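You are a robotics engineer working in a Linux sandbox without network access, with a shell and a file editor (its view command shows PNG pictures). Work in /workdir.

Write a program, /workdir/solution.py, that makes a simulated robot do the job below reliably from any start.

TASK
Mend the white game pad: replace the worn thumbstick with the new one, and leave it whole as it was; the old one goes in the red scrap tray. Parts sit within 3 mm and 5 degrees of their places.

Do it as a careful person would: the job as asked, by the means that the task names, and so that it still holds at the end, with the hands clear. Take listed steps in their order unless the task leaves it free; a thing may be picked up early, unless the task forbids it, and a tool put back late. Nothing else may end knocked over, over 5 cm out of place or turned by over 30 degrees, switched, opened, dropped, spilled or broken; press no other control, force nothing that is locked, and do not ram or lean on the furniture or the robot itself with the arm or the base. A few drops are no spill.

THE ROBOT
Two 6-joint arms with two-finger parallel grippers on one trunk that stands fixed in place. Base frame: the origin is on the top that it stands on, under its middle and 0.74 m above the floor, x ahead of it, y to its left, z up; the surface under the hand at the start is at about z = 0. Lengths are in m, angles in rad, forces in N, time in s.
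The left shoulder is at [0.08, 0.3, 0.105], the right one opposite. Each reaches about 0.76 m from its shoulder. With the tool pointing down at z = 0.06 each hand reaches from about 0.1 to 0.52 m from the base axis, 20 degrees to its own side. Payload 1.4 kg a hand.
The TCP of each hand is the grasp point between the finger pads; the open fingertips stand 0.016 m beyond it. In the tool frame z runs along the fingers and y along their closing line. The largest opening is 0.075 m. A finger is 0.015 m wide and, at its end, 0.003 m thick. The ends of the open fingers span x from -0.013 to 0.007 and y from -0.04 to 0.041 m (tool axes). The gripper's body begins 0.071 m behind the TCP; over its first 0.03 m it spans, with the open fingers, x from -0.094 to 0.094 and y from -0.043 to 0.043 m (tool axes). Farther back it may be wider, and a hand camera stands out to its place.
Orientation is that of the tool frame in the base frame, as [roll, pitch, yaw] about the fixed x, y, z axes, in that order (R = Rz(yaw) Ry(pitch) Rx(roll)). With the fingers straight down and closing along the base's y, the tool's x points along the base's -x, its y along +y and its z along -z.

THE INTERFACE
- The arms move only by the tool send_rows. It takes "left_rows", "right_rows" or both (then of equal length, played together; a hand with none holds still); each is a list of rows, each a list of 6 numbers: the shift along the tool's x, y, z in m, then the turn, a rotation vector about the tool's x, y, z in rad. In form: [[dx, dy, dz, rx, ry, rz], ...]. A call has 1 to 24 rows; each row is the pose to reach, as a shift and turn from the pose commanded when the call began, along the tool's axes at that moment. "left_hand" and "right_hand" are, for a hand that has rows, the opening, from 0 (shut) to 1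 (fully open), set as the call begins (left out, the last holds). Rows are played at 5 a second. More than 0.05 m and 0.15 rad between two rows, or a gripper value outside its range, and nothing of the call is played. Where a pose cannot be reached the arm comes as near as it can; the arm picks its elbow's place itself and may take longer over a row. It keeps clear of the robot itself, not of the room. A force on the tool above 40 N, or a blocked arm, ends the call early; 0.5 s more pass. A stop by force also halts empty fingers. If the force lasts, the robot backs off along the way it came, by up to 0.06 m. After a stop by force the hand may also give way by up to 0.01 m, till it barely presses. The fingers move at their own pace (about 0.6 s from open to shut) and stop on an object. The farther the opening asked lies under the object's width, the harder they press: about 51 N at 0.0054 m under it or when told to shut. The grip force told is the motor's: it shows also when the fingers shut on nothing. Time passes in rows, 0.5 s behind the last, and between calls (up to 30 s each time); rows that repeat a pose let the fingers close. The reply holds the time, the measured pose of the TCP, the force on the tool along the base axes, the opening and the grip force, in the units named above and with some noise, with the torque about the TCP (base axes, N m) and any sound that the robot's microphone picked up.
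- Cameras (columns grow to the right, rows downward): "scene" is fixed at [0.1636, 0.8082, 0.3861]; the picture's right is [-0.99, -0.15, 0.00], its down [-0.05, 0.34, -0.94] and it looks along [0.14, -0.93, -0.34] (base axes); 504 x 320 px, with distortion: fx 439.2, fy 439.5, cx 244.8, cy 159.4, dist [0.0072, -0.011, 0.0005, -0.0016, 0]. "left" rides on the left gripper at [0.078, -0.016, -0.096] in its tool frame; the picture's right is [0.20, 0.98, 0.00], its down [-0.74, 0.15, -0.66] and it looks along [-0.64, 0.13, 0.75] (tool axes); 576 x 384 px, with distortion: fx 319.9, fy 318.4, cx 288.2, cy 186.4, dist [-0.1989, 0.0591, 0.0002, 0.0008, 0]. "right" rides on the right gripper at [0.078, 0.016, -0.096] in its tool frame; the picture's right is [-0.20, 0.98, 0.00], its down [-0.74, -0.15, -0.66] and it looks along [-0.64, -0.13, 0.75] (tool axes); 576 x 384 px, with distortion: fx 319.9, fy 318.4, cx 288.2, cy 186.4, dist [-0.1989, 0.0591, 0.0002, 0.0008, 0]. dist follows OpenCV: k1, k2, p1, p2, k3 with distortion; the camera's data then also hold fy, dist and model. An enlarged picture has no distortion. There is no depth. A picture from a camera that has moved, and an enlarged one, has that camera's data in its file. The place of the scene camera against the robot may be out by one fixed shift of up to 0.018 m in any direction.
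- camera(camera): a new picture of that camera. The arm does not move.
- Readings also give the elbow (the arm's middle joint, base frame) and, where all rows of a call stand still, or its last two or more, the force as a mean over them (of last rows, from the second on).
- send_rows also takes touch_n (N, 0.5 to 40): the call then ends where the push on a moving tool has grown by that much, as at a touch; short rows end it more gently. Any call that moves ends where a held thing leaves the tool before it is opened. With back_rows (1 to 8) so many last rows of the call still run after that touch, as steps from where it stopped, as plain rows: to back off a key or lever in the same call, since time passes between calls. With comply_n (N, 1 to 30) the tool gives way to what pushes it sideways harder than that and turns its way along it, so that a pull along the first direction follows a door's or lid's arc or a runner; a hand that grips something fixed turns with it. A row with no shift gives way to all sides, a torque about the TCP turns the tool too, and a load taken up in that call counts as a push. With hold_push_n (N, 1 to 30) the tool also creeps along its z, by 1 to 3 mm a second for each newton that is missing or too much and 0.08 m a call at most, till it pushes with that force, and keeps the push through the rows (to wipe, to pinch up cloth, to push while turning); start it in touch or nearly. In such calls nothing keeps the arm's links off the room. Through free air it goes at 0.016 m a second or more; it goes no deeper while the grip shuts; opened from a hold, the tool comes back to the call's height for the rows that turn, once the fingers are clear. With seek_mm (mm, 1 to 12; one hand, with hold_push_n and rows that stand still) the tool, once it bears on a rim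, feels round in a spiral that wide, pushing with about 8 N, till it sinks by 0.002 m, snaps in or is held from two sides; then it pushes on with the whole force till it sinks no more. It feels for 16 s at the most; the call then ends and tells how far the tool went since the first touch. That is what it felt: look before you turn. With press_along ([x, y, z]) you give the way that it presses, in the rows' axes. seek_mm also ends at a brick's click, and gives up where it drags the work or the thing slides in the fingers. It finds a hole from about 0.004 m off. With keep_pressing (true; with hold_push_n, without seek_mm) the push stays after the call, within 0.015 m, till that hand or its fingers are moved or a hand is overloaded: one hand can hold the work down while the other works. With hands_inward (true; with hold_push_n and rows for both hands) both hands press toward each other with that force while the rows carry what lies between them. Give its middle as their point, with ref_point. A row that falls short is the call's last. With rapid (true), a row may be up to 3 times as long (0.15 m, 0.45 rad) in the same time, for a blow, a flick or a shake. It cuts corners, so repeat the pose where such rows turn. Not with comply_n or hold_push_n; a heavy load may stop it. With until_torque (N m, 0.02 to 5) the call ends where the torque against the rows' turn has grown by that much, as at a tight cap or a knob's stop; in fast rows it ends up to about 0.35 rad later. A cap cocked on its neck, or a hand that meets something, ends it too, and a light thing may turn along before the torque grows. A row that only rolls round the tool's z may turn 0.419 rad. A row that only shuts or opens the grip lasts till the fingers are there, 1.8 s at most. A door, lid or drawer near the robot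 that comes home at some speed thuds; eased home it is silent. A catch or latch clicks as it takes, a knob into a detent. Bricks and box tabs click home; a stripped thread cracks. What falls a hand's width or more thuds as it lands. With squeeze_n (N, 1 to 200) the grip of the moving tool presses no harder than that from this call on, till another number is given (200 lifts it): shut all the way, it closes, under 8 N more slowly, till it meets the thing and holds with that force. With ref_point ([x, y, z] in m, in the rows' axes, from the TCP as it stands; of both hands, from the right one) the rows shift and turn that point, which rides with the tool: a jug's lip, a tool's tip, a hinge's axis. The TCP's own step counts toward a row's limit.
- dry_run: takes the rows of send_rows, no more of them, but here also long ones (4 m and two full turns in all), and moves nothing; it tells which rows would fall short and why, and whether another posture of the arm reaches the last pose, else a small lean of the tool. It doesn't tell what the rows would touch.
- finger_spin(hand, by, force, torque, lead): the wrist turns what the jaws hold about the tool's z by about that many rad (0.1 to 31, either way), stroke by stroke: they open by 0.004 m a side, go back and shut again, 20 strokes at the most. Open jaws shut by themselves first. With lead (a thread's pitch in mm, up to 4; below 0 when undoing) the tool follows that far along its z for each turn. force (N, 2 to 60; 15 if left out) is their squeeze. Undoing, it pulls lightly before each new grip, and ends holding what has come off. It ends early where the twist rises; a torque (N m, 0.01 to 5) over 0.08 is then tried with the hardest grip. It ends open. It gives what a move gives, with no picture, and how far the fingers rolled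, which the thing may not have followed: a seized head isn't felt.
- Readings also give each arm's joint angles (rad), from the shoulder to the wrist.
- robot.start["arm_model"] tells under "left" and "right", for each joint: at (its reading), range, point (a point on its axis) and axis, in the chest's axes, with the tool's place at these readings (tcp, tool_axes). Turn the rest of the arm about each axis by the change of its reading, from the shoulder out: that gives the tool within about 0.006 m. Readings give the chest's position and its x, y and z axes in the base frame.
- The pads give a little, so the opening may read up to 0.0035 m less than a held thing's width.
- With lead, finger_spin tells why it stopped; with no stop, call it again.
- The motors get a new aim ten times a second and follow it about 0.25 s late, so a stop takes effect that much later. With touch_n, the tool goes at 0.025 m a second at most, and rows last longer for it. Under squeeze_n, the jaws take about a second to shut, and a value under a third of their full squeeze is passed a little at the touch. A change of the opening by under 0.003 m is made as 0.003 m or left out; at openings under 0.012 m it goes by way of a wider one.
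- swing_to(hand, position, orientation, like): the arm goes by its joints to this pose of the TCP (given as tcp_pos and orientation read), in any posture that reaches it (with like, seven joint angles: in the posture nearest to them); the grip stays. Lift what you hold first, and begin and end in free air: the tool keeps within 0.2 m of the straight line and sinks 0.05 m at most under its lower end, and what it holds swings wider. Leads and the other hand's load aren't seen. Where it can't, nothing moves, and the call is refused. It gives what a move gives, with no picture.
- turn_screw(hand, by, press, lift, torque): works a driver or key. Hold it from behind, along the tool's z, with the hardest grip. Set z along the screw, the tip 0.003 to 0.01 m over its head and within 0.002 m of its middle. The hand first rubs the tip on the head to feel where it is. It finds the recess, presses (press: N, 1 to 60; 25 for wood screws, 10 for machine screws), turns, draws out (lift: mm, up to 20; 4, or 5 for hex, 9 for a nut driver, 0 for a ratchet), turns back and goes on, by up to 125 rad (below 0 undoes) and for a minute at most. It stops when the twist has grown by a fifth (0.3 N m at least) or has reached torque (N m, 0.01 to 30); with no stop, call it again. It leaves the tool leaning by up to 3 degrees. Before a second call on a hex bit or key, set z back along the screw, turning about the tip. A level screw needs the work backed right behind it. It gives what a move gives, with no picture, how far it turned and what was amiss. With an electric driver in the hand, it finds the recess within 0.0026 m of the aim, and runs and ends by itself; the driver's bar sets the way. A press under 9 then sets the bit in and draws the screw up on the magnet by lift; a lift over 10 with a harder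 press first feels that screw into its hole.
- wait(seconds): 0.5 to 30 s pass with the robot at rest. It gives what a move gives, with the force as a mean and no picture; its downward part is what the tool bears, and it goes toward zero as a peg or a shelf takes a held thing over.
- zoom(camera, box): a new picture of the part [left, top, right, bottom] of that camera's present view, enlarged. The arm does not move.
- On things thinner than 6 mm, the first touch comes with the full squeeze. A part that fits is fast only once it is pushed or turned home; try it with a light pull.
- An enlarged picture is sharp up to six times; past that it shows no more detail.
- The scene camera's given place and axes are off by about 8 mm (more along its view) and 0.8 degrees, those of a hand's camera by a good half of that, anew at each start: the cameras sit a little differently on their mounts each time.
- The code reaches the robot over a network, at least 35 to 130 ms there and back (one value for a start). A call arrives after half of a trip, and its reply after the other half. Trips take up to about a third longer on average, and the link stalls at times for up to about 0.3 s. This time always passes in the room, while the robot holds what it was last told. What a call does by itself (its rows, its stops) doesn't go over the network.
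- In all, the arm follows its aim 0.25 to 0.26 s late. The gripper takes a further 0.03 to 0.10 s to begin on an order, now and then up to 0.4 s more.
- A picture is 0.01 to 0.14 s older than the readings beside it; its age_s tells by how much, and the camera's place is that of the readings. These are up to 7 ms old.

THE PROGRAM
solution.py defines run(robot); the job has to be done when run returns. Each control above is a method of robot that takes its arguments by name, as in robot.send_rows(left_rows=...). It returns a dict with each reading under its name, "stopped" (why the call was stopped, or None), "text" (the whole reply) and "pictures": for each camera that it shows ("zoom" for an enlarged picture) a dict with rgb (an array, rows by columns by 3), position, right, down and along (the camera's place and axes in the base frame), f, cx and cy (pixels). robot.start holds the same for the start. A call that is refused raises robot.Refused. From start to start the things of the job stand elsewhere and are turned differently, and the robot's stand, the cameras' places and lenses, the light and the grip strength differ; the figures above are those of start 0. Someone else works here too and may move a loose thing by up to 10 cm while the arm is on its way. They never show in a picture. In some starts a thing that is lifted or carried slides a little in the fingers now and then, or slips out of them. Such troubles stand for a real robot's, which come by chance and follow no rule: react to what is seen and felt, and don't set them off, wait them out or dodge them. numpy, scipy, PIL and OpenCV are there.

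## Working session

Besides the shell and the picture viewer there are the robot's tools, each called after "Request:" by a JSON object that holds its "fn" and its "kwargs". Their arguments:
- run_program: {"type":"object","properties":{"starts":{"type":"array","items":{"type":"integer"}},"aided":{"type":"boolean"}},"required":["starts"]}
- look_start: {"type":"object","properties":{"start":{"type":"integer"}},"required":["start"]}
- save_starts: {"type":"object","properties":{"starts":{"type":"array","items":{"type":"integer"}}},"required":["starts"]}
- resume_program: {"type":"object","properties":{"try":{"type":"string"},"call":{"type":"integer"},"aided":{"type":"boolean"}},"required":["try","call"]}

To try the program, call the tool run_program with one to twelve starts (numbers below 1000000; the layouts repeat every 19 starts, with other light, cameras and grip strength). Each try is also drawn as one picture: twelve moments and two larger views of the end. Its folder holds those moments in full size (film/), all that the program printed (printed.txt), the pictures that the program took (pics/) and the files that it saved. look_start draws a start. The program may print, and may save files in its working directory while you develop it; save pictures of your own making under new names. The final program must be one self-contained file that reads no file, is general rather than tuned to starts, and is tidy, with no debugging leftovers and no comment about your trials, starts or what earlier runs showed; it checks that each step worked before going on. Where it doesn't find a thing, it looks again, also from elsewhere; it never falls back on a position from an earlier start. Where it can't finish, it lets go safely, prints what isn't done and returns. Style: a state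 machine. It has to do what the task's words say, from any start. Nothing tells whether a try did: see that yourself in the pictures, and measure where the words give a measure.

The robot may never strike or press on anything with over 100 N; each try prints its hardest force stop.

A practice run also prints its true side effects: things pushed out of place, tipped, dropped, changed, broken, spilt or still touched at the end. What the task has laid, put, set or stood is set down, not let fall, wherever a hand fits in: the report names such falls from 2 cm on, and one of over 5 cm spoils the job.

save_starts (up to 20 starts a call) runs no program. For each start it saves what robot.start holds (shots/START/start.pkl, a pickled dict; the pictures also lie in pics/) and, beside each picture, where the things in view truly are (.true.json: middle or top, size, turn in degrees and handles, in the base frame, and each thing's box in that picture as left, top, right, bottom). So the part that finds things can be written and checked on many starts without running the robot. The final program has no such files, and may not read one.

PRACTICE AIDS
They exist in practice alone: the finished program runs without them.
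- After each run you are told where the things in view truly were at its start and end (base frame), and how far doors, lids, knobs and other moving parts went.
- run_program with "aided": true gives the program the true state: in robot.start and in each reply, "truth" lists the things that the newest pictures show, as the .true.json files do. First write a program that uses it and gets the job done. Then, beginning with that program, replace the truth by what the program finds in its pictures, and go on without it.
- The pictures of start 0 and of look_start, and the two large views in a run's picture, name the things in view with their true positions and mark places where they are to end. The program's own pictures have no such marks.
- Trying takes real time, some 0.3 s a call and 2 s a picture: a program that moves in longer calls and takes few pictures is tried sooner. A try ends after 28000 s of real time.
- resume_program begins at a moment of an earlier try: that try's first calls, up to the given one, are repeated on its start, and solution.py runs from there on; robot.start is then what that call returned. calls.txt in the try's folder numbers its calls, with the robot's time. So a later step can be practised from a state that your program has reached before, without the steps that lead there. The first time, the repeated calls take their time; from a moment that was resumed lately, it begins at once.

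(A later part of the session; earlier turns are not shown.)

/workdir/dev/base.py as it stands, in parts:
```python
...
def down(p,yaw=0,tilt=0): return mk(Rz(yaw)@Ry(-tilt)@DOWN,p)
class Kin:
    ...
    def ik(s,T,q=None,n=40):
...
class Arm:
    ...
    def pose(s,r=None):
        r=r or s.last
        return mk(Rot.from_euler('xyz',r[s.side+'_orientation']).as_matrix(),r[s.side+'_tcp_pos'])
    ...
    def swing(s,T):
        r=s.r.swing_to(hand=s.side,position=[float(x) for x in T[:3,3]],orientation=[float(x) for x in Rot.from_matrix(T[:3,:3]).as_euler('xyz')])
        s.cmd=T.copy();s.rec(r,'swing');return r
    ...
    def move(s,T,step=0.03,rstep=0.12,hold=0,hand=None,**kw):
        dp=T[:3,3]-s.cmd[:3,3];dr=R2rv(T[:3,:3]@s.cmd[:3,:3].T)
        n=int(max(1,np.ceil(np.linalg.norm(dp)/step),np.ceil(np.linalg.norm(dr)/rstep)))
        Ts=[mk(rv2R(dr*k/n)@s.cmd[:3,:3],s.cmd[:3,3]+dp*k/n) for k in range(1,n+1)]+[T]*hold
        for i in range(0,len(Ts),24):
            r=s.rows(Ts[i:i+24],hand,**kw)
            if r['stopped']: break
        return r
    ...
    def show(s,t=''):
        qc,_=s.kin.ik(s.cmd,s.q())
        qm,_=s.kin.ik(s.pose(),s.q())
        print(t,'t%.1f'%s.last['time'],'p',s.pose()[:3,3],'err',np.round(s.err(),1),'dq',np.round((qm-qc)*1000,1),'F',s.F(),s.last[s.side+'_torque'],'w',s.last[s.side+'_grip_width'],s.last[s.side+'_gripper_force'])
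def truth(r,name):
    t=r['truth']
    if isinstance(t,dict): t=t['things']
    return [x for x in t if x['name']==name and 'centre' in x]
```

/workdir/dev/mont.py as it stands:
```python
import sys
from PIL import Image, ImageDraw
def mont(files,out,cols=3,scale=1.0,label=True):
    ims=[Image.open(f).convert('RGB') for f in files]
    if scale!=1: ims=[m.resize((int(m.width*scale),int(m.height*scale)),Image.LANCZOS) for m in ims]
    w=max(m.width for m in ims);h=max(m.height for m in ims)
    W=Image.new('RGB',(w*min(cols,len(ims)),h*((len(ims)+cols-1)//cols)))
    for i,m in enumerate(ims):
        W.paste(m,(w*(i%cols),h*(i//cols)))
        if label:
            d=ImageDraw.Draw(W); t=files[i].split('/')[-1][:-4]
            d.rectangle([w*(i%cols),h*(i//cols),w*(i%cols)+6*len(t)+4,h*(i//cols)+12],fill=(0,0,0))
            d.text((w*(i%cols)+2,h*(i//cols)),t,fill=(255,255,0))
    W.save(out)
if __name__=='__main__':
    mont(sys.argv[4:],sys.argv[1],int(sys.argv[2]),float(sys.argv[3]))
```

```bash
cd /workdir; ls runs/005_start0; grep -v '^\[{' runs/005_start0/printed.txt | cut -c1-175 | head -90
```

```text
calls.txt
film
film.png
log.pkl
pics
printed.txt
solution.py
start t0.0 p [0.4008 0.2927 0.1152] err [0. 0. 0. 0. 0. 0.] dq [0. 0. 0. 0. 0. 0.] F [-0.4 -0.8  0.3] [0.03, 0.0, 0.0] w 0.0749 0.0
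time: 1.0
left_tcp_pos: [0.3145, 0.1973, 0.1113]
left_orientation: [-3.124, -0.039, 2.754]
left_contact_force: [3.9, -2.6, 2.6]
left_torque: [-0.02, 0.14, 0.1]
left_grip_width: 0.0749
left_gripper_force: 0.0
left_joint angles: [0.375, 0.213, 0.0, 1.651, 1.316, 1.555, -0.01]
left_elbow: [0.1311, 0.2721, 0.3631]
right_tcp_pos: [0.3993, -0.2932, 0.1223]
right_orientation: [3.126, -0.009, 3.131]
right_contact_force: [0.5, -0.3, -0.1]
right_torque: [0.0, -0.02, -0.01]
right_grip_width: 0.0749
right_gripper_force: 0.1
right_joint angles: [0.01, 0.445, 0.0, 1.292, 1.412, 1.555, 0.021]
right_elbow: [0.194, -0.2993, 0.3432]
chest position: [-0.0, -0.0, 0.1049]
chest axes: [[1.0, 0.0, 0.0], [0.0, 1.0, 0.0], [0.0, 0.0, 1.0]]
swing t1.0 p [0.3145 0.1973 0.1113] err [-5.5 -2.7  1.3 -0.1  2.5  0.7] dq [  3.5  20.3 -22.1  41.  -17.1  15.9] F [ 3.9 -2.6  2.6] [-0.02, 0.14, 0.1] w 0.0749 0.0
wait t2.6 p [0.3172 0.1961 0.109 ] err [-2.8 -3.9 -1.  -0.3  1.6  0.4] dq [  5.7  18.2 -13.6  19.6 -15.2  12.1] F [ 5.7 -3.4  2.6] [-0.03, 0.14, 0.05] w 0.0749 0.0
wait t4.2 p [0.3171 0.1962 0.109 ] err [-2.9 -3.8 -1.  -0.2  1.7  0.4] dq [  5.4  19.6 -14.8  21.5 -15.2  12.8] F [ 4.4 -2.5  1.9] [-0.08, 0.16, 0.07] w 0.0749 0.0
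wait t5.7 p [0.3171 0.1963 0.1089] err [-2.9 -3.7 -1.1 -0.2  1.7  0.4] dq [  5.1  19.5 -14.3  21.  -15.2  12.5] F [ 4.3 -2.1  3. ] [-0.01, 0.14, 0.07] w 0.0749 0.1
ax0 1 t6.5 p [0.3171 0.1964 0.1088] err [-4.4 -3.6 -1.2 -0.2  1.7  0.4] dq [  6.5  14.   -7.3  19.5 -15.2  13.9] F [ 3.3 -1.5  1.9] [-0.01, 0.13, 0.08] w 0.0749 0.1
ax0 1 t7.2 p [0.3174 0.197  0.1088] err [-5.6 -3.  -1.2 -0.2  1.7  0.3] dq [  6.4   8.9  -1.1  18.5 -15.1  11.9] F [ 1.6 -1.8  0.3] [-0.06, 0.2, 0.08] w 0.0749 0.1
ax0 1 t8.0 p [0.3175 0.1971 0.1087] err [-7.  -2.9 -1.3 -0.2  1.7  0.3] dq [  7.7   3.8   5.5  17.  -15.1  13.1] F [-0.3 -0.1 -0.5] [-0.04, 0.14, 0.07] w 0.0749 0.1
ax0 1 t8.8 p [0.3176 0.1976 0.1084] err [-8.4 -2.4 -1.6 -0.2  1.7  0.3] dq [  7.8  -1.8  13.6  14.6 -15.   13.2] F [-3.4  0.6 -1.3] [-0.03, 0.1, 0.09] w 0.0749 0.0
ax0 1 t9.6 p [0.3186 0.1979 0.1088] err [-8.9 -2.1 -1.2 -0.3  1.6  0.3] dq [  7.4  -6.   16.7  13.7 -15.   12.8] F [-4.8  0.9 -1.9] [-0.07, 0.09, 0.07] w 0.0749 0.0
ax0 1 t10.3 p [0.3194 0.1976 0.1096] err [-9.6 -2.4 -0.4 -0.4  1.5  0.3] dq [  9.  -11.1  19.2  13.3 -15.1  14.4] F [-5.3  1.1 -2.5] [-0.06, 0.08, 0.05] w 0.0749 0.1
ax0 1 t11.1 p [0.321  0.1982 0.1103] err [-9.5 -1.8  0.3 -0.5  1.2  0.3] dq [  7.  -16.4  21.9  10.8 -15.1  12.4] F [-5.9  0.7 -4. ] [-0.05, 0.11, 0.09] w 0.0749 0.0
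ax0 1 t11.9 p [0.3233 0.1973 0.1117] err [-8.7 -2.7  1.7 -0.6  0.8  0.3] dq [  8.5 -19.   18.5  10.  -15.3  14. ] F [-6.9  1.8 -2.4] [-0.06, 0.05, 0.1] w 0.0749 0.0
ax0 -1 t12.7 p [0.3237 0.1976 0.1116] err [-6.8 -2.4  1.6 -0.6  0.8  0.3] dq [  5.7 -12.6  10.9  11.2 -15.3  11.1] F [-5.3  0.9 -2.5] [-0.05, 0.07, 0.06] w 0.0749 0.0
ax0 -1 t13.4 p [0.3238 0.1974 0.1117] err [-5.2 -2.6  1.7 -0.6  0.8  0.3] dq [  4.5  -6.6   3.   13.  -15.3   9.9] F [-3.1  0.7 -0.5] [-0.06, 0.06, 0.04] w 0.0749 0.1
ax0 -1 t14.2 p [0.3239 0.1974 0.1118] err [-3.6 -2.6  1.8 -0.7  0.7  0.3] dq [  2.8  -2.7  -2.5  12.6 -15.4   8.2] F [ 0.5 -0.2  0.4] [-0.04, 0.1, 0.05] w 0.0749 0.1
ax0 -1 t14.9 p [0.3238 0.1972 0.1119] err [-2.2 -2.8  1.9 -0.6  0.7  0.3] dq [  2.9   2.5  -9.3  14.2 -13.4   8.3] F [ 1.6 -1.5  1. ] [-0.02, 0.11, 0.03] w 0.0749 0.2
ax0 -1 t15.7 p [0.3229 0.1973 0.1113] err [-1.6 -2.7  1.3 -0.6  0.9  0.3] dq [  0.9   7.5 -12.4  15.4 -15.3   6.4] F [ 3.2 -1.2  2.7] [-0.03, 0.11, 0.07] w 0.0749 0.0
ax0 -1 t16.5 p [0.3217 0.1972 0.1104] err [-1.3 -2.8  0.4 -0.5  1.1  0.2] dq [  1.2  12.6 -14.3  16.1 -15.2   4.6] F [ 4.2 -1.2  1.8] [-0.08, 0.1, 0.02] w 0.0749 0.0
ax0 -1 t17.3 p [0.3207 0.1976 0.1099] err [-0.8 -2.4 -0.1 -0.4  1.3  0.2] dq [ -0.4  17.6 -17.6  18.4 -15.1   3. ] F [ 5.2 -1.4  2.7] [-0.04, 0.1, 0.01] w 0.0749 0.0
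ax0 -1 t18.0 p [0.3178 0.1986 0.1076] err [-2.2 -1.4 -2.4 -0.2  1.9  0.2] dq [ -1.6  22.8 -12.4  20.  -14.8   1.8] F [ 5.8 -2.7  1.5] [0.0, 0.17, -0.02] w 0.0749 0.0
ax0 -1 t18.8 p [0.3156 0.1993 0.1064] err [-2.9 -0.7 -3.6 -0.   2.2  0.1] dq [ -2.5  24.3  -8.3  19.4 -14.6  -1. ] F [ 6.2 -2.4  2.1] [-0.06, 0.14, -0.01] w 0.0749 0.2
ax0 -1 t19.6 p [0.3143 0.1993 0.1067] err [-2.7 -0.7 -3.3 -0.1  2.1  0.1] dq [ -2.7  23.1  -8.3  18.6 -14.7  -1.3] F [ 6.5 -1.7  1.4] [-0.04, 0.14, -0.02] w 0.0749 0.1
ax0 -1 t20.4 p [0.3138 0.1994 0.1071] err [-1.7 -0.6 -2.9 -0.1  2.1  0.1] dq [ -4.2  26.4 -13.7  20.7 -14.7  -2.8] F [ 5.8 -2.3  2.3] [-0.04, 0.16, 0.03] w 0.0749 0.0
ax0 -1 t21.2 p [0.313  0.1996 0.1074] err [-1.  -0.4 -2.6 -0.1  2.   0.1] dq [ -5.6  26.6 -15.5  20.3 -14.8  -4.2] F [ 6.  -2.1  2.6] [-0.05, 0.15, -0.03] w 0.0749 0.2
ax0 -1 t22.0 p [0.3106 0.2    0.1072] err [-1.9  0.  -2.8 -0.1  2.1  0. ] dq [ -5.6  24.8 -11.9  20.5 -14.8  -5.2] F [ 7.1 -1.9  2.6] [-0.02, 0.14, -0.03] w 0.0749 0.2
ax0 -1 t22.7 p [0.3091 0.2006 0.1067] err [-1.9  0.6 -3.3 -0.1  2.1  0. ] dq [ -7.4  24.1  -8.9  18.3 -14.8  -7. ] F [ 6.9 -0.9  2.4] [-0.03, 0.14, -0.04] w 0.0749 0.2
ax0 -1 t23.5 p [0.3084 0.2005 0.107 ] err [-1.1  0.5 -3.  -0.1  2.   0. ] dq [ -8.2  25.1 -11.6  17.9 -14.8  -7.7] F [ 6.5 -0.6  1.7] [0.0, 0.13, -0.02] w 0.0749 0.0
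ax0 -1 t24.3 p [0.3069 0.2001 0.1076] err [-1.1  0.1 -2.4 -0.1  2.  -0.1] dq [ -6.6  25.5 -14.3  20.2 -14.9  -9.1] F [ 6.5 -1.3  2. ] [-0.06, 0.12, -0.06] w 0.0749 0.1
ax0 1 t25.1 p [0.307  0.2003 0.1075] err [-2.5  0.3 -2.5 -0.1  2.  -0.2] dq [ -5.2  20.3  -7.9  19.  -14.8  -9.7] F [ 5.7 -1.6  2.2] [-0.05, 0.14, 0.0] w 0.0749 0.1
ax0 1 t25.8 p [0.3069 0.2002 0.1074] err [-4.1  0.2 -2.6 -0.1  2.  -0.2] dq [ -3.   14.8  -1.2  17.7 -14.8  -7.5] F [ 4.  -0.6  0.6] [-0.02, 0.15, -0.08] w 0.0749 0.0
ax0 1 t26.6 p [0.3069 0.2005 0.1074] err [-5.6  0.5 -2.6 -0.1  2.  -0.1] dq [ -2.4   9.1   5.5  16.7 -14.8  -5. ] F [ 0.3  0.3 -0.8] [-0.07, 0.14, -0.06] w 0.0749 0.0
ax0 1 t27.4 p [0.307  0.2004 0.1073] err [-7.   0.4 -2.7 -0.1  2.  -0.1] dq [ -0.4   4.3  11.6  15.5 -14.8  -3. ] F [-1.8  0.6 -1.3] [-0.04, 0.11, -0.04] w 0.0749 0.1
ax0 1 t28.1 p [0.3072 0.2008 0.1072] err [-8.3  0.8 -2.8 -0.1  2.  -0.1] dq [ -0.1  -0.8  18.   14.2 -14.8  -2.7] F [-2.2  1.1 -2.5] [-0.06, 0.07, -0.04] w 0.0749 0.0
ax0 1 t28.9 p [0.3081 0.201  0.1079] err [-8.9  1.  -2.1 -0.1  1.8 -0.1] dq [  0.8  -6.2  21.1  13.5 -12.9  -0.8] F [-3.6  1.5 -3.4] [-0.07, 0.13, -0.01] w 0.0749 0.1
ax0 1 t29.7 p [0.3106 0.2    0.1097] err [-7.9  0.  -0.3 -0.3  1.3 -0.1] dq [  2.5 -10.1  16.7  12.7 -13.1   0.9] F [-4.5  2.3 -2.4] [-0.04, 0.09, -0.04] w 0.0749 0.2
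ax0 1 t30.4 p [0.3113 0.2002 0.1101] err [-8.7  0.2  0.1 -0.4  1.1  0. ] dq [  2.4 -16.1  21.7  10.7 -13.2   2.8] F [-6.4  1.9 -2.7] [-0.05, 0.1, 0.0] w 0.0749 0.1
ax1 1 t31.2 p [0.3115 0.2004 0.1102] err [-8.5 -1.1  0.2 -0.4  1.1  0. ] dq [  5.9 -13.6  18.4  11.6 -13.2   6.4] F [-5.4  1.5 -2.3] [-0.06, 0.09, 0.06] w 0.0749 0.1
ax1 1 t32.2 p [0.3116 0.2006 0.1102] err [-8.4 -2.4  0.2 -0.4  1.1  0. ] dq [  9.6 -11.5  15.8  12.  -13.2  10. ] F [-5.3  1.  -1.1] [-0.08, 0.11, 0.0] w 0.0749 0.1
ax1 1 t33.0 p [0.3121 0.2017 0.1102] err [-7.9 -2.8  0.2 -0.4  1.1  0.3] dq [  9.4  -9.2  13.1  12.4 -13.2  14.8] F [-4.4  1.2 -1.5] [-0.08, 0.09, 0.07] w 0.0749 0.2
ax1 1 t33.8 p [0.3129 0.2037 0.1102] err [-7.1 -2.3  0.2 -0.4  1.1  0.4] dq [  6.7  -7.1  10.6  12.9 -13.1  14.1] F [-3.7  1.4 -1.6] [-0.03, 0.07, 0.07] w 0.0749 0.0
ax1 1 t34.5 p [0.3136 0.205  0.1105] err [-6.4 -2.5  0.5 -0.4  1.   0.4] dq [  6.5  -6.2   8.   12.7 -13.1  13.9] F [-3.2 -0.6 -1.4] [-0.08, 0.08, 0.08] w 0.0749 0.0
ax1 1 t35.3 p [0.3139 0.2059 0.1104] err [-6.1 -3.1  0.4 -0.4  1.   0.4] dq [  7.9  -4.4   6.2  12.7 -13.   15.3] F [-1.4 -0.4 -0.9] [-0.01, 0.09, 0.08] w 0.0749 0.0
ax1 1 t36.1 p [0.3143 0.2072 0.1106] err [-5.7 -3.3  0.6 -0.4  1.   0.4] dq [  8.1  -2.7   3.5  13.9 -13.   15.5] F [ 0.2 -1.4  0.8] [-0.04, 0.11, 0.05] w 0.0749 0.0
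ax1 1 t36.9 p [0.3148 0.2082 0.1106] err [-5.2 -3.8  0.6 -0.4  1.   0.3] dq [  9.3  -0.3   0.6  14.4 -12.9  14.7] F [ 0.  -1.2  1. ] [-0.04, 0.1, 0.06] w 0.0749 0.1
ax1 -1 t37.6 p [0.3147 0.2081 0.1105] err [-5.3 -2.4  0.5 -0.4  1.   0.3] dq [  5.2  -2.4   3.5  13.6 -12.9  10.7] F [-1.5  1.1  0. ] [-0.07, 0.11, 0.11] w 0.0749 0.0
ax1 -1 t38.4 p [0.3146 0.2077 0.1105] err [-5.4 -1.3  0.5 -0.4  1.   0.3] dq [  2.1  -4.2   5.6  13.2 -12.9   7.5] F [-2.5  0.1  0.1] [-0.04, 0.06, 0.05] w 0.0749 0.1
ax1 -1 t39.2 p [0.3147 0.2071 0.1104] err [-5.3 -0.4  0.4 -0.4  1.   0.2] dq [ -0.3  -5.    6.9  12.7 -12.9   3.1] F [-2.6  0.6 -0.6] [-0.06, 0.08, -0.01] w 0.0749 0.0
ax1 -1 t40.0 p [0.3144 0.2066 0.1104] err [-5.6  0.6  0.4 -0.4  1.   0.1] dq [ -2.8  -7.4   9.8  12.2 -12.9  -0.4] F [-2.6  1.3 -2. ] [-0.01, 0.08, 0.02] w 0.0749 0.0
ax1 -1 t40.7 p [0.3143 0.2064 0.1104] err [-5.7  1.9  0.4 -0.4  1.   0.1] dq [ -6.5  -9.5  12.3  11.8 -12.9  -4.1] F [-4.   3.5 -1.7] [-0.08, 0.1, -0.03] w 0.0749 0.0
ax1 -1 t41.5 p [0.3142 0.2054 0.1103] err [-5.8  2.4  0.3 -0.4  1.  -0.1] dq [ -7.2 -10.5  13.9  11.2 -12.9  -8.8] F [-4.2  2.  -1.8] [-0.06, 0.07, -0.06] w 0.0749 0.0
ax1 -1 t42.3 p [0.3135 0.2038 0.1105] err [-6.5  2.3  0.5 -0.4  1.  -0.3] dq [ -5.6 -13.   16.1  11.5 -13.  -10.2] F [-4.8  2.9 -2.1] [-0.01, 0.11, -0.05] w 0.0749 0.0
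ax1 -1 t43.0 p [0.3132 0.2024 0.1107] err [-6.8  2.4  0.7 -0.4  1.  -0.3] dq [ -5.5 -14.3  16.9  11.9 -13.  -10.1] F [-4.8  3.7 -2.8] [-0.04, 0.07, -0.04] w 0.0749 0.0
ax1 -1 t43.8 p [0.314  0.2013 0.1114] err [-6.   2.8  1.4 -0.5  0.8 -0.3] dq [ -7.6 -16.8  16.2  10.1 -13.3 -12.2] F [-5.5  3.1 -2.3] [-0.06, 0.07, -0.04] w 0.0749 0.1
ax1 -1 t44.6 p [0.3133 0.1992 0.1115] err [-6.7  2.2  1.5 -0.5  0.8 -0.4] dq [ -4.7 -18.5  17.8  10.1 -13.3 -11.3] F [-4.3  3.2 -1.5] [-0.06, 0.1, -0.1] w 0.0749 0.1
ax1 -1 t45.3 p [0.3132 0.1987 0.1115] err [-6.8  3.2  1.5 -0.5  0.8 -0.3] dq [ -7.7 -20.3  20.    9.6 -13.3 -12.3] F [-6.1  3.3 -2.5] [-0.06, 0.07, -0.08] w 0.0749 0.0
ax1 -1 t46.1 p [0.3149 0.1974 0.1115] err [-5.1  3.4  1.5 -0.6  0.7 -0.3] dq [-10.2 -16.5  15.2   8.7 -13.4 -14.8] F [-5.7  2.9 -2.5] [-0.07, 0.05, -0.06] w 0.0749 0.0
ax1 -1 t46.9 p [0.3139 0.1952 0.1115] err [-6.1  2.7  1.5 -0.6  0.7 -0.4] dq [ -7.1 -19.1  18.3   8.1 -14.4 -13.7] F [-5.3  2.9 -2.4] [-0.07, 0.06, -0.06] w 0.0749 0.0
ax1 -1 t47.6 p [0.3138 0.1933 0.1115] err [-6.2  2.3  1.5 -0.6  0.7 -0.4] dq [ -5.8 -18.9  18.1   8.  -14.5 -12.4] F [-5.2  2.5 -2.4] [-0.03, 0.04, -0.07] w 0.0749 0.0
ax1 -1 t48.4 p [0.3141 0.1928 0.1115] err [-5.9  3.3  1.5 -0.6  0.7 -0.3] dq [ -9.2 -19.4  18.7   7.8 -14.5 -13.8] F [-4.8  4.  -2.7] [-0.09, 0.06, -0.04] w 0.0749 0.0
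ax1 -1 t49.2 p [0.3139 0.1908 0.1114] err [-6.1  2.8  1.4 -0.6  0.7 -0.3] dq [ -7.4 -19.4  19.2   7.3 -14.5 -12. ] F [-5.4  3.8 -2.9] [-0.02, 0.07, -0.05] w 0.0749 0.1
ax1 1 t50.0 p [0.3141 0.1908 0.1114] err [-5.9  1.3  1.4 -0.6  0.6 -0.3] dq [ -2.9 -18.3  17.5   5.9 -13.6  -7.5] F [-3.8  2.9 -2. ] [-0.04, 0.06, -0.05] w 0.0749 0.2
ax1 1 t50.7 p [0.3143 0.1911 0.1114] err [-5.7  0.1  1.4 -0.6  0.6 -0.1] dq [ -0.1 -15.8  14.5   6.4 -13.6  -2.7] F [-4.2  2.1 -1. ] [-0.08, 0.08, -0.04] w 0.0749 0.1
ax1 1 t51.5 p [0.3146 0.1916 0.1115] err [-5.4 -0.9  1.5 -0.6  0.6 -0.1] dq [  2.2 -13.3  11.    7.4 -13.6   0.6] F [-3.4  0.9 -1. ] [-0.05, 0.07, 0.0] w 0.0749 0.0
ax1 1 t52.3 p [0.3148 0.1923 0.1113] err [-5.2 -1.7  1.3 -0.6  0.5  0. ] dq [  4.5 -11.4   9.5   7.  -12.6   4.9] F [-3.3  0.4 -0.1] [-0.04, 0.1, 0.02] w 0.0749 0.0
ax1 1 t53.0 p [0.3149 0.1925 0.1114] err [-5.1 -3.   1.4 -0.6  0.5  0. ] dq [  8.1  -9.2   6.5   7.8 -12.6   8.5] F [-3.   0.2 -0.2] [-0.06, 0.07, 0.02] w 0.0749 0.1
ax1 1 t53.8 p [0.3152 0.1934 0.1114] err [-4.8 -3.6  1.4 -0.6  0.5  0.1] dq [  9.1  -7.3   4.2   8.2 -12.6  11.5] F [-3.1 -1.  -1.3] [-0.04, 0.05, 0.04] w 0.0749 0.1
ax1 1 t54.6 p [0.3156 0.1946 0.1118] err [-4.4 -3.9  1.8 -0.5  0.5  0.4] dq [  9.3  -5.7   0.6  10.2 -11.6  16.8] F [-2.3 -0.2 -0.2] [-0.03, 0.03, 0.07] w 0.0749 0.2
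ax1 1 t55.4 p [0.3162 0.1955 0.1117] err [-3.8 -4.5  1.7 -0.5  0.5  0.4] dq [ 10.4  -2.7  -2.6  10.4 -11.5  17.8] F [-2.4 -0.6  0. ] [-0.05, 0.08, 0.08] w 0.0749 0.0
ax2 1 t56.1 p [0.3166 0.197  0.1117] err [-3.4 -3.   0.2 -0.6  0.5  0.3] dq [  5.3  -3.1   3.8   4.5 -12.5  10.7] F [-1.7 -1.6 -0.6] [-0.06, 0.07, 0.05] w 0.0749 0.0
ax2 1 t56.9 p [0.3163 0.1971 0.1119] err [-3.7 -2.9 -1.1 -0.5  0.6  0.3] dq [  5.4  -2.2   8.3   1.1 -12.5  10.8] F [-2.1 -0.4 -1.4] [-0.05, -0.02, 0.05] w 0.0749 0.0
```

```bash
cd /workdir; cat > dev/e2.py <<'EOF'
def run(robot):
    log=[];L=Arm(robot,'left',log);R=Arm(robot,'right',log)
    fp=truth(robot.start,'face plate')[0];c=np.array(fp['centre']);th=np.radians(fp['yaw'])
    for yaw,dz in((th+np.pi/2,0.06),(th,0.06)):
        T=down(c+[0,0,dz],yaw)
        L.swing(down(c+[0,0,0.09],yaw));L.move(T);L.show()
        robot.camera(camera='left')
        robot.zoom(camera='left',box=[150,0,438,192])
    R.swing(down([0.33,0.0,0.08],np.pi/2-0.3,0.6));R.show()
    robot.camera(camera='right')
    robot.zoom(camera='right',box=[144,60,432,252])
    L.move(L.cmd,hand=0,hold=4);L.show()
    robot.camera(camera='left')
    robot.zoom(camera='left',box=[200,80,380,200])
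    robot.zoom(camera='right',box=[144,60,432,252])
    pickle.dump(log,open('log.pkl','wb'))
EOF
cat dev/base.py dev/e2.py > solution.py
```

```text
(no output)
```

Request:
{"fn": "run_program", "kwargs": {"starts": [6], "aided": true}}

```text
start 6: the program crashed; ended at 5 s after 9 calls; force stops 0; side effects: none; picture: runs/006_start6/film.png
truly, at the start (base frame, m): game pad body middle [0.256, 0.154, 0.029], turned -94.0 degrees; thumbstick middle [0.225, -0.095, 0.027], turned -90.0 degrees; thumbstick middle [0.27, 0.127, 0.041], turned -94.0 degrees; face plate middle [0.279, 0.152, 0.033], turned -94.0 degrees; direction cross middle [0.291, 0.203, 0.051], turned -94.0 degrees; button disc middle [0.285, 0.101, 0.052], turned -94.0 degrees; worn thumbstick middle [0.274, 0.179, 0.041], turned -94.0 degrees; red scrap tray middle [0.305, -0.19, 0.019], turned -90.0 degrees; game pad leaflet middle [0.592, 0.118, 0.133], turned -93.0 degrees; beige work mat middle [0.305, 0.065, 0.003], turned -90.0 degrees; white usb plug middle [0.386, 0.55, 0.006], turned -180.0 degrees; white usb plug middle [0.424, 0.55, 0.006], turned 180.0 degrees; black video plug middle [0.349, 0.55, 0.006], turned 180.0 degrees; blue usb plug middle [0.461, 0.55, 0.006], turned -180.0 degrees; black video plug middle [0.311, 0.55, 0.006], turned -180.0 degrees; blue usb plug middle [0.499, 0.55, 0.006], turned 180.0 degrees
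truly, at the end (base frame, m): game pad body middle [0.256, 0.154, 0.029], turned -94.0 degrees; thumbstick middle [0.225, -0.095, 0.027], turned -90.0 degrees; thumbstick middle [0.27, 0.127, 0.041], turned -94.0 degrees; stick bracket middle [0.276, 0.152, 0.029], turned -94.0 degrees; face plate middle [0.279, 0.152, 0.033], turned -94.0 degrees; direction cross middle [0.291, 0.203, 0.051], turned -94.0 degrees; button disc middle [0.285, 0.101, 0.052], turned -94.0 degrees; worn thumbstick middle [0.274, 0.179, 0.041], turned -94.0 degrees; red scrap tray top [0.305, -0.19, 0.01], turned -90.0 degrees; beige work mat middle [0.305, 0.065, 0.003], turned -90.0 degrees; red scrap tray middle [0.305, -0.19, 0.019], turned -90.0 degrees; game pad leaflet middle [0.592, 0.118, 0.133], turned -93.0 degrees; yellow network plug middle [0.274, 0.548, 0.007], turned 180.0 degrees; black video plug middle [0.311, 0.55, 0.006], turned -180.0 degrees; black video plug middle [0.349, 0.55, 0.006], turned 180.0 degrees; white usb plug middle [0.386, 0.55, 0.006], turned -180.0 degrees
 t2.0 p [0.2726 0.1526 0.0978] err [-6.4  0.6  4.8 -0.2  2.  -1. ] dq [  0.3   4.2 -17.3  42.5 -19.8 -17.7] F [ 1.5 -0.7  1.9] [-0.02, 0.14, -0.05] w 0.075 0.0
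 t4.4 p [0.272  0.1552 0.0931] err [-7.   3.2  0.1  0.7  2.3  1.1] dq [ -4.1   9.4  -8.   36.6 -17.4  14.8] F [ 3.2 -2.6  1.6] [0.01, 0.14, 0.09] w 0.075 0.0
Traceback (most recent call last):
  File "solution.py", line 92, in run
    R.swing(down([0.33,0.0,0.08],np.pi/2-0.3,0.6));R.show()
    ~~~~~~~^^^^^^^^^^^^^^^^^^^^^^^^^^^^^^^^^^^^^^^
  File "solution.py", line 53, in swing
    r=s.r.swing_to(hand=s.side,position=[float(x) for x in T[:3,3]],orientation=[float(x) for x in Rot.from_matrix(T[:3,:3]).as_euler('xyz')])
Refused: it found no way there; nothing moved
```

```bash
cd /workdir; python3 dev/mont.py dev/m.png 3 1 $(ls runs/006_start6/pics/*.png | grep -v 000_)
```

```text
(no output)
```

View /workdir/dev/m.png

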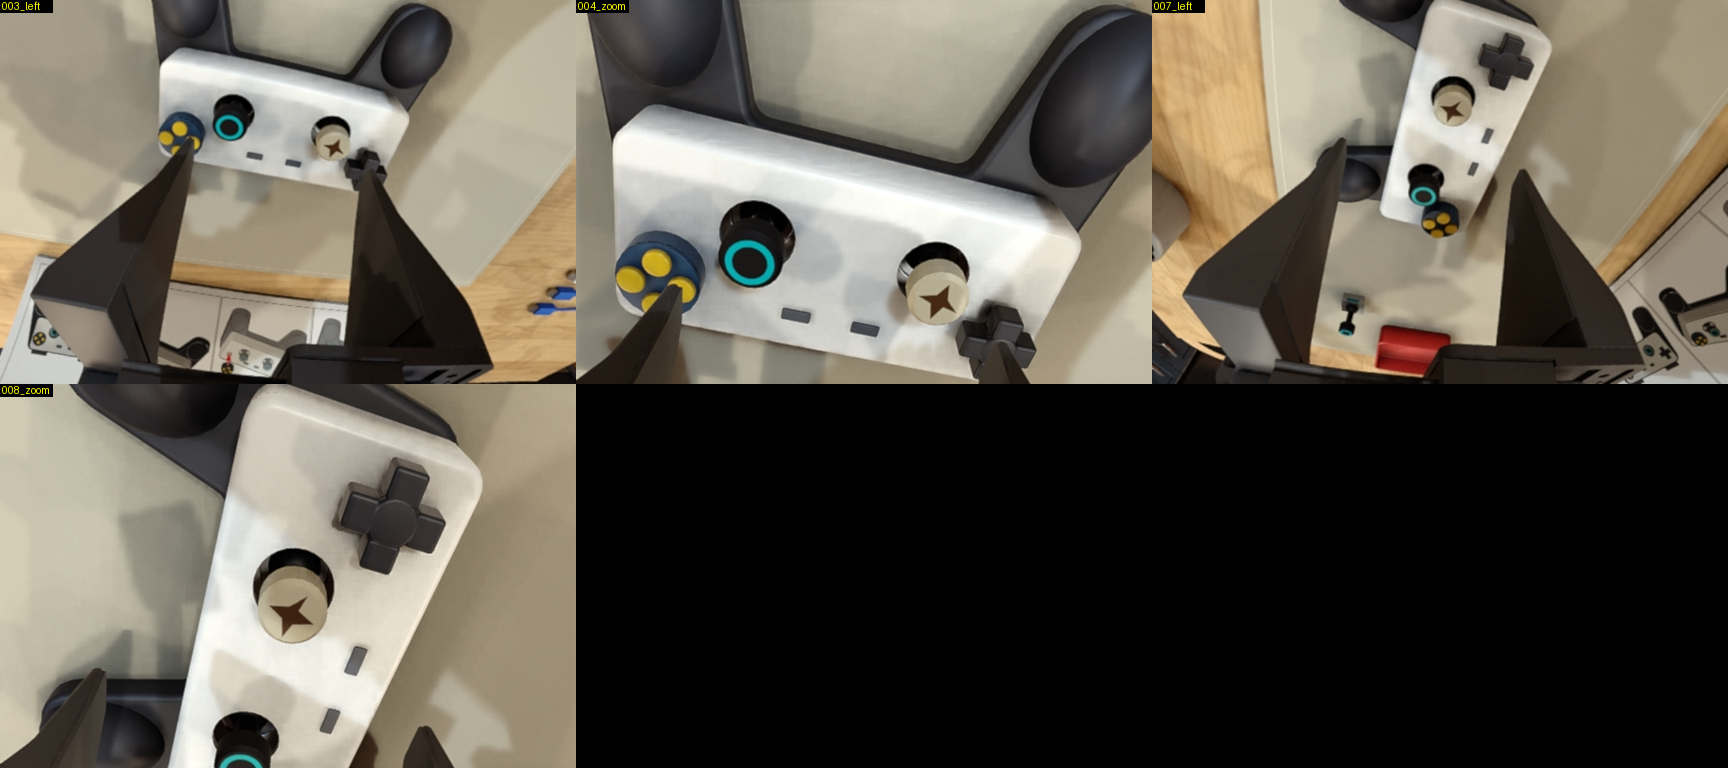

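```bash
cd /workdir; cat > dev/t1.py <<'EOF'
exec(open('dev/base.py').read())
s=pickle.load(open('shots/0/start.pkl','rb'))
KL=Kin(s['arm_model']['left']);KR=Kin(s['arm_model']['right'])
def chk(K,T):
    q,e=K.ik(T); m=np.minimum(q-K.rng[:,0],K.rng[:,1]-q)
    return np.round(q,2),'ok' if e<1e-4 and m.min()>0 else 'NO',round(m.min(),2)
print(chk(KR,down([0.33,0.0,0.08],np.pi/2-0.3,0.6)))
import json
for i in range(19):
    t=json.load(open(f'shots/{i}/pics/000_scene.true.json'))['things']
    fp=[x for x in t if x['name']=='face plate'][0];c=np.array(fp['centre']);th=np.radians(fp['yaw'])
    print(i,c,fp['yaw'],*[chk(KL,down([c[0],c[1],z],th+d)) for z,d in((0.045,0),(0.11,0),(0.06,np.pi/2))])
for r in (0.15,0.2,0.25,0.3,0.35,0.4,0.45):
    print(r,[ (z,chk(KL,down([0.06+r,0.3,z],0))[1:]) for z in (0.02,0.08,0.12,0.14,0.16,0.18)])
EOF
python3 dev/t1.py
```

```text
(array([ 0.77,  0.19,  1.86,  0.55,  1.3 , -0.42]), 'ok', np.float64(0.98))
0 [0.285 0.233 0.033] -82.0 (array([ 0.45, -0.01,  2.16,  0.99,  1.57, -0.99]), 'ok', np.float64(0.54)) (array([ 0.45, -0.06,  1.94,  1.26,  1.57, -0.99]), 'ok', np.float64(0.28)) (array([0.22, 0.05, 2.04, 1.06, 1.57, 0.36]), 'ok', np.float64(0.48))
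1 [0.333 0.162 0.033] -68.0 (array([ 0.55,  0.3 ,  1.8 ,  1.04,  1.57, -0.63]), 'ok', np.float64(0.49)) (array([ 0.55,  0.26,  1.59,  1.29,  1.57, -0.63]), 'ok', np.float64(0.24)) (array([0.37, 0.27, 1.77, 1.09, 1.57, 0.75]), 'ok', np.float64(0.44))
2 [0.376 0.172 0.033] -81.0 (array([ 0.49,  0.39,  1.67,  1.08,  1.57, -0.93]), 'ok', np.float64(0.46)) (array([ 0.49,  0.36,  1.46,  1.32,  1.57, -0.93]), 'ok', np.float64(0.21)) (array([0.33, 0.43, 1.55, 1.15, 1.57, 0.48]), 'ok', np.float64(0.38))
3 [0.323 0.103 0.033] -103.0 (array([ 0.76,  0.33,  1.76,  1.05,  1.57, -1.04]), 'ok', np.float64(0.48)) (array([ 0.76,  0.29,  1.55,  1.3 ,  1.57, -1.04]), 'ok', np.float64(0.23)) (array([0.59, 0.4 , 1.61, 1.14, 1.57, 0.37]), 'ok', np.float64(0.4))
4 [0.419 0.15  0.033] -43.0 (array([ 0.43,  0.65,  1.28,  1.21,  1.57, -0.32]), 'ok', np.float64(0.32)) (array([ 0.43,  0.66,  1.01,  1.47,  1.57, -0.32]), 'ok', np.float64(0.06)) (array([0.29, 0.54, 1.39, 1.21, 1.57, 1.11]), 'ok', np.float64(0.33))
5 [0.41  0.072 0.033] -92.0 (array([ 0.66,  0.7 ,  1.19,  1.25,  1.57, -0.94]), 'ok', np.float64(0.29)) (array([ 0.66,  0.72,  0.9 ,  1.52,  1.57, -0.94]), 'ok', np.float64(0.02)) (array([0.53, 0.77, 1.02, 1.35, 1.57, 0.49]), 'ok', np.float64(0.18))
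6 [0.279 0.152 0.033] -94.0 (array([ 0.73,  0.12,  2.03,  1.  ,  1.57, -0.91]), 'ok', np.float64(0.54)) (array([ 0.73,  0.07,  1.82,  1.26,  1.57, -0.91]), 'ok', np.float64(0.28)) (array([0.52, 0.15, 1.92, 1.07, 1.57, 0.45]), 'ok', np.float64(0.47))
7 [0.327 0.203 0.033] -42.0 (array([ 0.4 ,  0.25,  1.87,  1.03,  1.57, -0.33]), 'ok', np.float64(0.51)) (array([ 0.4 ,  0.2 ,  1.66,  1.28,  1.57, -0.33]), 'ok', np.float64(0.26)) (array([0.21, 0.15, 1.92, 1.07, 1.57, 1.05]), 'ok', np.float64(0.47))
8 [0.335 0.145 0.033] -109.0 (array([ 0.65,  0.25,  1.86,  1.03,  1.57, -1.26]), 'ok', np.float64(0.51)) (array([ 0.65,  0.21,  1.65,  1.28,  1.57, -1.26]), 'ok', np.float64(0.26)) (array([0.49, 0.36, 1.66, 1.12, 1.57, 0.16]), 'ok', np.float64(0.41))
9 [0.427 0.188 0.033] -75.0 (array([ 0.39,  0.56,  1.42,  1.16,  1.57, -0.92]), 'ok', np.float64(0.38)) (array([ 0.39,  0.55,  1.19,  1.41,  1.57, -0.92]), 'ok', np.float64(0.13)) (array([0.24, 0.61, 1.29, 1.24, 1.57, 0.5 ]), 'ok', np.float64(0.29))
10 [0.358 0.168 0.033] -136.0 (array([ 0.55,  0.2 ,  1.93,  1.01,  1.57, -1.83]), 'ok', np.float64(0.23)) (array([ 0.55,  0.15,  1.72,  1.27,  1.57, -1.83]), 'ok', np.float64(0.23)) (array([ 0.46,  0.39,  1.62,  1.13,  1.57, -0.34]), 'ok', np.float64(0.4))
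11 [0.448 0.08  0.033] -94.0 (array([ 0.6 ,  0.83,  0.98,  1.34,  1.57, -1.04]), 'ok', np.float64(0.2)) (array([ 0.6 ,  0.91,  0.56,  1.67,  1.57, -1.04]), 'NO', np.float64(-0.13)) (array([0.48, 0.97, 0.65, 1.52, 1.57, 0.41]), 'ok', np.float64(0.02))
12 [0.39  0.06  0.033] -74.0 (array([ 0.69,  0.71,  1.18,  1.25,  1.57, -0.6 ]), 'ok', np.float64(0.28)) (array([ 0.69,  0.73,  0.89,  1.52,  1.57, -0.6 ]), 'ok', np.float64(0.01)) (array([0.55, 0.67, 1.18, 1.29, 1.57, 0.83]), 'ok', np.float64(0.25))
13 [0.378 0.182 0.033] -93.0 (array([ 0.47,  0.35,  1.73,  1.06,  1.57, -1.15]), 'ok', np.float64(0.48)) (array([ 0.47,  0.32,  1.51,  1.31,  1.57, -1.15]), 'ok', np.float64(0.23)) (array([0.32, 0.44, 1.54, 1.16, 1.57, 0.27]), 'ok', np.float64(0.38))
14 [0.362 0.168 0.033] -110.0 (array([ 0.54,  0.28,  1.82,  1.04,  1.57, -1.38]), 'ok', np.float64(0.5)) (array([ 0.54,  0.24,  1.61,  1.29,  1.57, -1.38]), 'ok', np.float64(0.25)) (array([0.4 , 0.41, 1.59, 1.14, 1.57, 0.06]), 'ok', np.float64(0.39))
15 [0.377 0.114 0.033] -76.0 (array([ 0.61,  0.52,  1.48,  1.14,  1.57, -0.72]), 'ok', np.float64(0.4)) (array([ 0.61,  0.51,  1.25,  1.39,  1.57, -0.72]), 'ok', np.float64(0.15)) (array([0.45, 0.52, 1.43, 1.19, 1.57, 0.7 ]), 'ok', np.float64(0.34))
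16 [0.316 0.187 0.033] -118.0 (array([ 0.57,  0.08,  2.06,  1.  ,  1.57, -1.49]), 'ok', np.float64(0.54)) (array([ 0.57,  0.03,  1.85,  1.26,  1.57, -1.49]), 'ok', np.float64(0.28)) (array([ 0.43,  0.23,  1.83,  1.08,  1.57, -0.06]), 'ok', np.float64(0.45))
17 [0.325 0.181 0.033] -119.0 (array([ 0.57,  0.12,  2.02,  1.  ,  1.57, -1.5 ]), 'ok', np.float64(0.54)) (array([ 0.57,  0.07,  1.81,  1.26,  1.57, -1.5 ]), 'ok', np.float64(0.28)) (array([ 0.43,  0.27,  1.78,  1.09,  1.57, -0.07]), 'ok', np.float64(0.44))
18 [0.428 0.088 0.033] -109.0 (array([ 0.62,  0.67,  1.24,  1.23,  1.57, -1.28]), 'ok', np.float64(0.31)) (array([ 0.62,  0.68,  0.97,  1.49,  1.57, -1.28]), 'ok', np.float64(0.05)) (array([0.5 , 0.84, 0.9 , 1.41, 1.57, 0.17]), 'ok', np.float64(0.13))
0.15 [(0.02, ('ok', np.float64(0.61))), (0.08, ('ok', np.float64(0.36))), (0.12, ('ok', np.float64(0.19))), (0.14, ('ok', np.float64(0.11))), (0.16, ('ok', np.float64(0.04))), (0.18, ('NO', np.float64(-0.04)))]
0.2 [(0.02, ('ok', np.float64(0.65))), (0.08, ('ok', np.float64(0.4))), (0.12, ('ok', np.float64(0.23))), (0.14, ('ok', np.float64(0.15))), (0.16, ('ok', np.float64(0.08))), (0.18, ('NO', np.float64(-0.0)))]
0.25 [(0.02, ('ok', np.float64(0.63))), (0.08, ('ok', np.float64(0.39))), (0.12, ('ok', np.float64(0.24))), (0.14, ('ok', np.float64(0.16))), (0.16, ('ok', np.float64(0.08))), (0.18, ('NO', np.float64(-0.01)))]
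0.3 [(0.02, ('ok', np.float64(0.58))), (0.08, ('ok', np.float64(0.36))), (0.12, ('ok', np.float64(0.2))), (0.14, ('ok', np.float64(0.12))), (0.16, ('ok', np.float64(0.04))), (0.18, ('NO', np.float64(-0.05)))]
0.35 [(0.02, ('ok', np.float64(0.5))), (0.08, ('ok', np.float64(0.28))), (0.12, ('ok', np.float64(0.12))), (0.14, ('ok', np.float64(0.03))), (0.16, ('NO', np.float64(-0.06))), (0.18, ('NO', np.float64(-0.16)))]
0.4 [(0.02, ('ok', np.float64(0.37))), (0.08, ('ok', np.float64(0.14))), (0.12, ('NO', np.float64(-0.04))), (0.14, ('NO', np.float64(-0.16))), (0.16, ('NO', np.float64(-0.41))), (0.18, ('NO', np.float64(-0.29)))]
0.45 [(0.02, ('ok', np.float64(0.16))), (0.08, ('NO', np.float64(-0.39))), (0.12, ('NO', np.float64(-0.14))), (0.14, ('NO', np.float64(-0.17))), (0.16, ('NO', np.float64(-0.2))), (0.18, ('NO', np.float64(-0.23)))]
```

```bash
cd /workdir; cat > dev/e2.py <<'EOF'
def run(robot):
    log=[];L=Arm(robot,'left',log);R=Arm(robot,'right',log)
    T=down([0.33,0.05,0.09],-0.8)
    L.swing(T);L.move(down([0.33,0.05,0.06],-0.8));L.show()
    for w in (1,0.6,0.3,0):
        L.move(L.cmd,hand=w,hold=4);L.show()
        robot.camera(camera='left')
        if w==1:
            robot.zoom(camera='left',box=[120,110,264,206]);robot.zoom(camera='left',box=[310,140,454,236])
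        else: robot.zoom(camera='left',box=[190,110,382,238])
    L.move(L.cmd,hand=0.3,hold=4)
    R.swing(down([0.3,-0.15,0.09],1.2,0.7));R.show()
    for yaw in (0,-0.8,-1.57):
        L.move(down([0.33,0.05,0.06],yaw));L.show()
        r=robot.camera(camera='right')
        p=r['pictures']['right'];d=L.pose()[:3,3]+[0,0,0.01]-p['position']
        u=p['cx']+p['f']*(d@p['right'])/(d@p['along']);v=p['cy']+p['f']*(d@p['down'])/(d@p['along'])
        robot.zoom(camera='right',box=[u-72,v-48,u+72,v+48])
    pickle.dump(log,open('log.pkl','wb'))
EOF
cat dev/base.py dev/e2.py > solution.py
```

```text
(no output)
```

Request:
{"fn": "run_program", "kwargs": {"starts": [0], "aided": true}}

```text
start 0: the program ran to its end; ended at 19 s after 26 calls; force stops 0; side effects: none; picture: runs/007_start0/film.png
truly, at the start (base frame, m): game pad body middle [0.262, 0.23, 0.029], turned -82.0 degrees; thumbstick middle [0.225, -0.045, 0.027], turned -90.0 degrees; thumbstick middle [0.281, 0.206, 0.041], turned -82.0 degrees; stick bracket middle [0.282, 0.233, 0.029], turned -82.0 degrees; face plate middle [0.285, 0.233, 0.033], turned -82.0 degrees; direction cross middle [0.287, 0.285, 0.051], turned -82.0 degrees; button disc middle [0.301, 0.184, 0.052], turned -82.0 degrees; worn thumbstick middle [0.274, 0.258, 0.041], turned -82.0 degrees; red scrap tray middle [0.305, -0.14, 0.019], turned -90.0 degrees; beige work mat middle [0.305, 0.115, 0.003], turned -90.0 degrees; game pad leaflet middle [0.589, 0.149, 0.133], turned -93.0 degrees; white usb plug middle [0.424, 0.6, 0.006], turned 180.0 degrees; blue usb plug middle [0.461, 0.6, 0.006], turned -180.0 degrees; blue usb plug middle [0.499, 0.6, 0.006], turned 180.0 degrees
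truly, at the end (base frame, m): game pad body middle [0.262, 0.23, 0.029], turned -82.0 degrees; thumbstick middle [0.225, -0.045, 0.027], turned -90.0 degrees; thumbstick middle [0.281, 0.206, 0.041], turned -82.0 degrees; stick bracket middle [0.282, 0.233, 0.029], turned -82.0 degrees; face plate middle [0.285, 0.233, 0.033], turned -82.0 degrees; direction cross middle [0.287, 0.285, 0.051], turned -82.0 degrees; button disc middle [0.301, 0.184, 0.052], turned -82.0 degrees; worn thumbstick middle [0.274, 0.258, 0.041], turned -82.0 degrees; red scrap tray top [0.305, -0.14, 0.01], turned -90.0 degrees; red scrap tray middle [0.305, -0.14, 0.019], turned -90.0 degrees; beige work mat middle [0.305, 0.115, 0.003], turned -90.0 degrees; game pad leaflet middle [0.589, 0.149, 0.133], turned -93.0 degrees
 t2.0 p [0.3226 0.0489 0.0716] err [-7.4 -1.1 11.6 -0.6  1.   0.3] dq [  5.9 -18.1 -17.   40.8 -19.4  11.3] F [ 0.  -1.3  2.5] [0.04, 0.12, 0.01] w 0.0749 0.1
 t3.6 p [0.3255 0.0465 0.0706] err [-4.5 -3.5 10.6 -1.3  0.3  0.3] dq [  5.  -20.4 -12.5  20.7 -20.1  10.4] F [ 0.4 -0.9  2. ] [0.01, 0.18, 0.05] w 0.0749 0.2
 t5.6 p [0.3257 0.0468 0.0704] err [-4.3 -3.2 10.4 -1.1  0.3  0.1] dq [  5.7 -17.6 -15.6  23.9 -17.    8.1] F [ 0.1 -0.6  2.6] [0.0, 0.15, 0.1] w 0.0451 0.0
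 t7.5 p [0.326  0.047  0.0696] err [-4.  -3.   9.6 -1.1  0.3  0.2] dq [  4.2 -17.  -13.4  21.1 -18.    8.6] F [-0.1 -1.2  3.3] [0.02, 0.12, 0.05] w 0.0231 0.0
 t9.4 p [0.3262 0.047  0.0692] err [-3.8 -3.   9.2 -1.1  0.3  0.2] dq [  3.9 -16.2 -13.   19.9 -18.    8.3] F [ 1.  -1.2  3.1] [0.0, 0.18, 0.01] w 0.0 39.5
 t12.7 p [ 0.2939 -0.1573  0.0853] err [-6.1 -7.3 -4.7 -2.1  3.8 -2.9] dq [ -3.5  18.  -17.1  54.8  31.2  42.5] F [4.9 0.6 1.7] [-0.07, 0.14, -0.09] w 0.0749 0.0
 t14.7 p [0.3258 0.0498 0.0576] err [-4.2 -0.2 -2.4  0.4  1.9 -2.4] dq [  4.3  23.1 -19.5  26.3 -15.1 -37.6] F [ 5.2 -4.1  0.9] [-0.04, 0.14, -0.04] w 0.022 0.1
 t16.8 p [0.3261 0.0517 0.0633] err [-3.9  1.7  3.3 -0.5  0.6  2.3] dq [ -6.3 -15.8  11.9   6.1 -13.6  33.1] F [-4.6  5.7 -1.6] [-0.03, 0.04, 0.06] w 0.022 0.0
 t18.9 p [0.3257 0.0531 0.0515] err [-4.3  3.1 -8.5  1.4  2.4  2.5] dq [ -7.1  34.  -12.6  24.  -14.7  36.5] F [ 6.2 -6.5  0.3] [0.05, 0.12, 0.09] w 0.022 0.0
```

```bash
cd /workdir; python3 dev/mont.py dev/m.png 4 0.85 $(ls runs/007_start0/pics/*.png | grep -v 000_)
```

```text
(no output)
```

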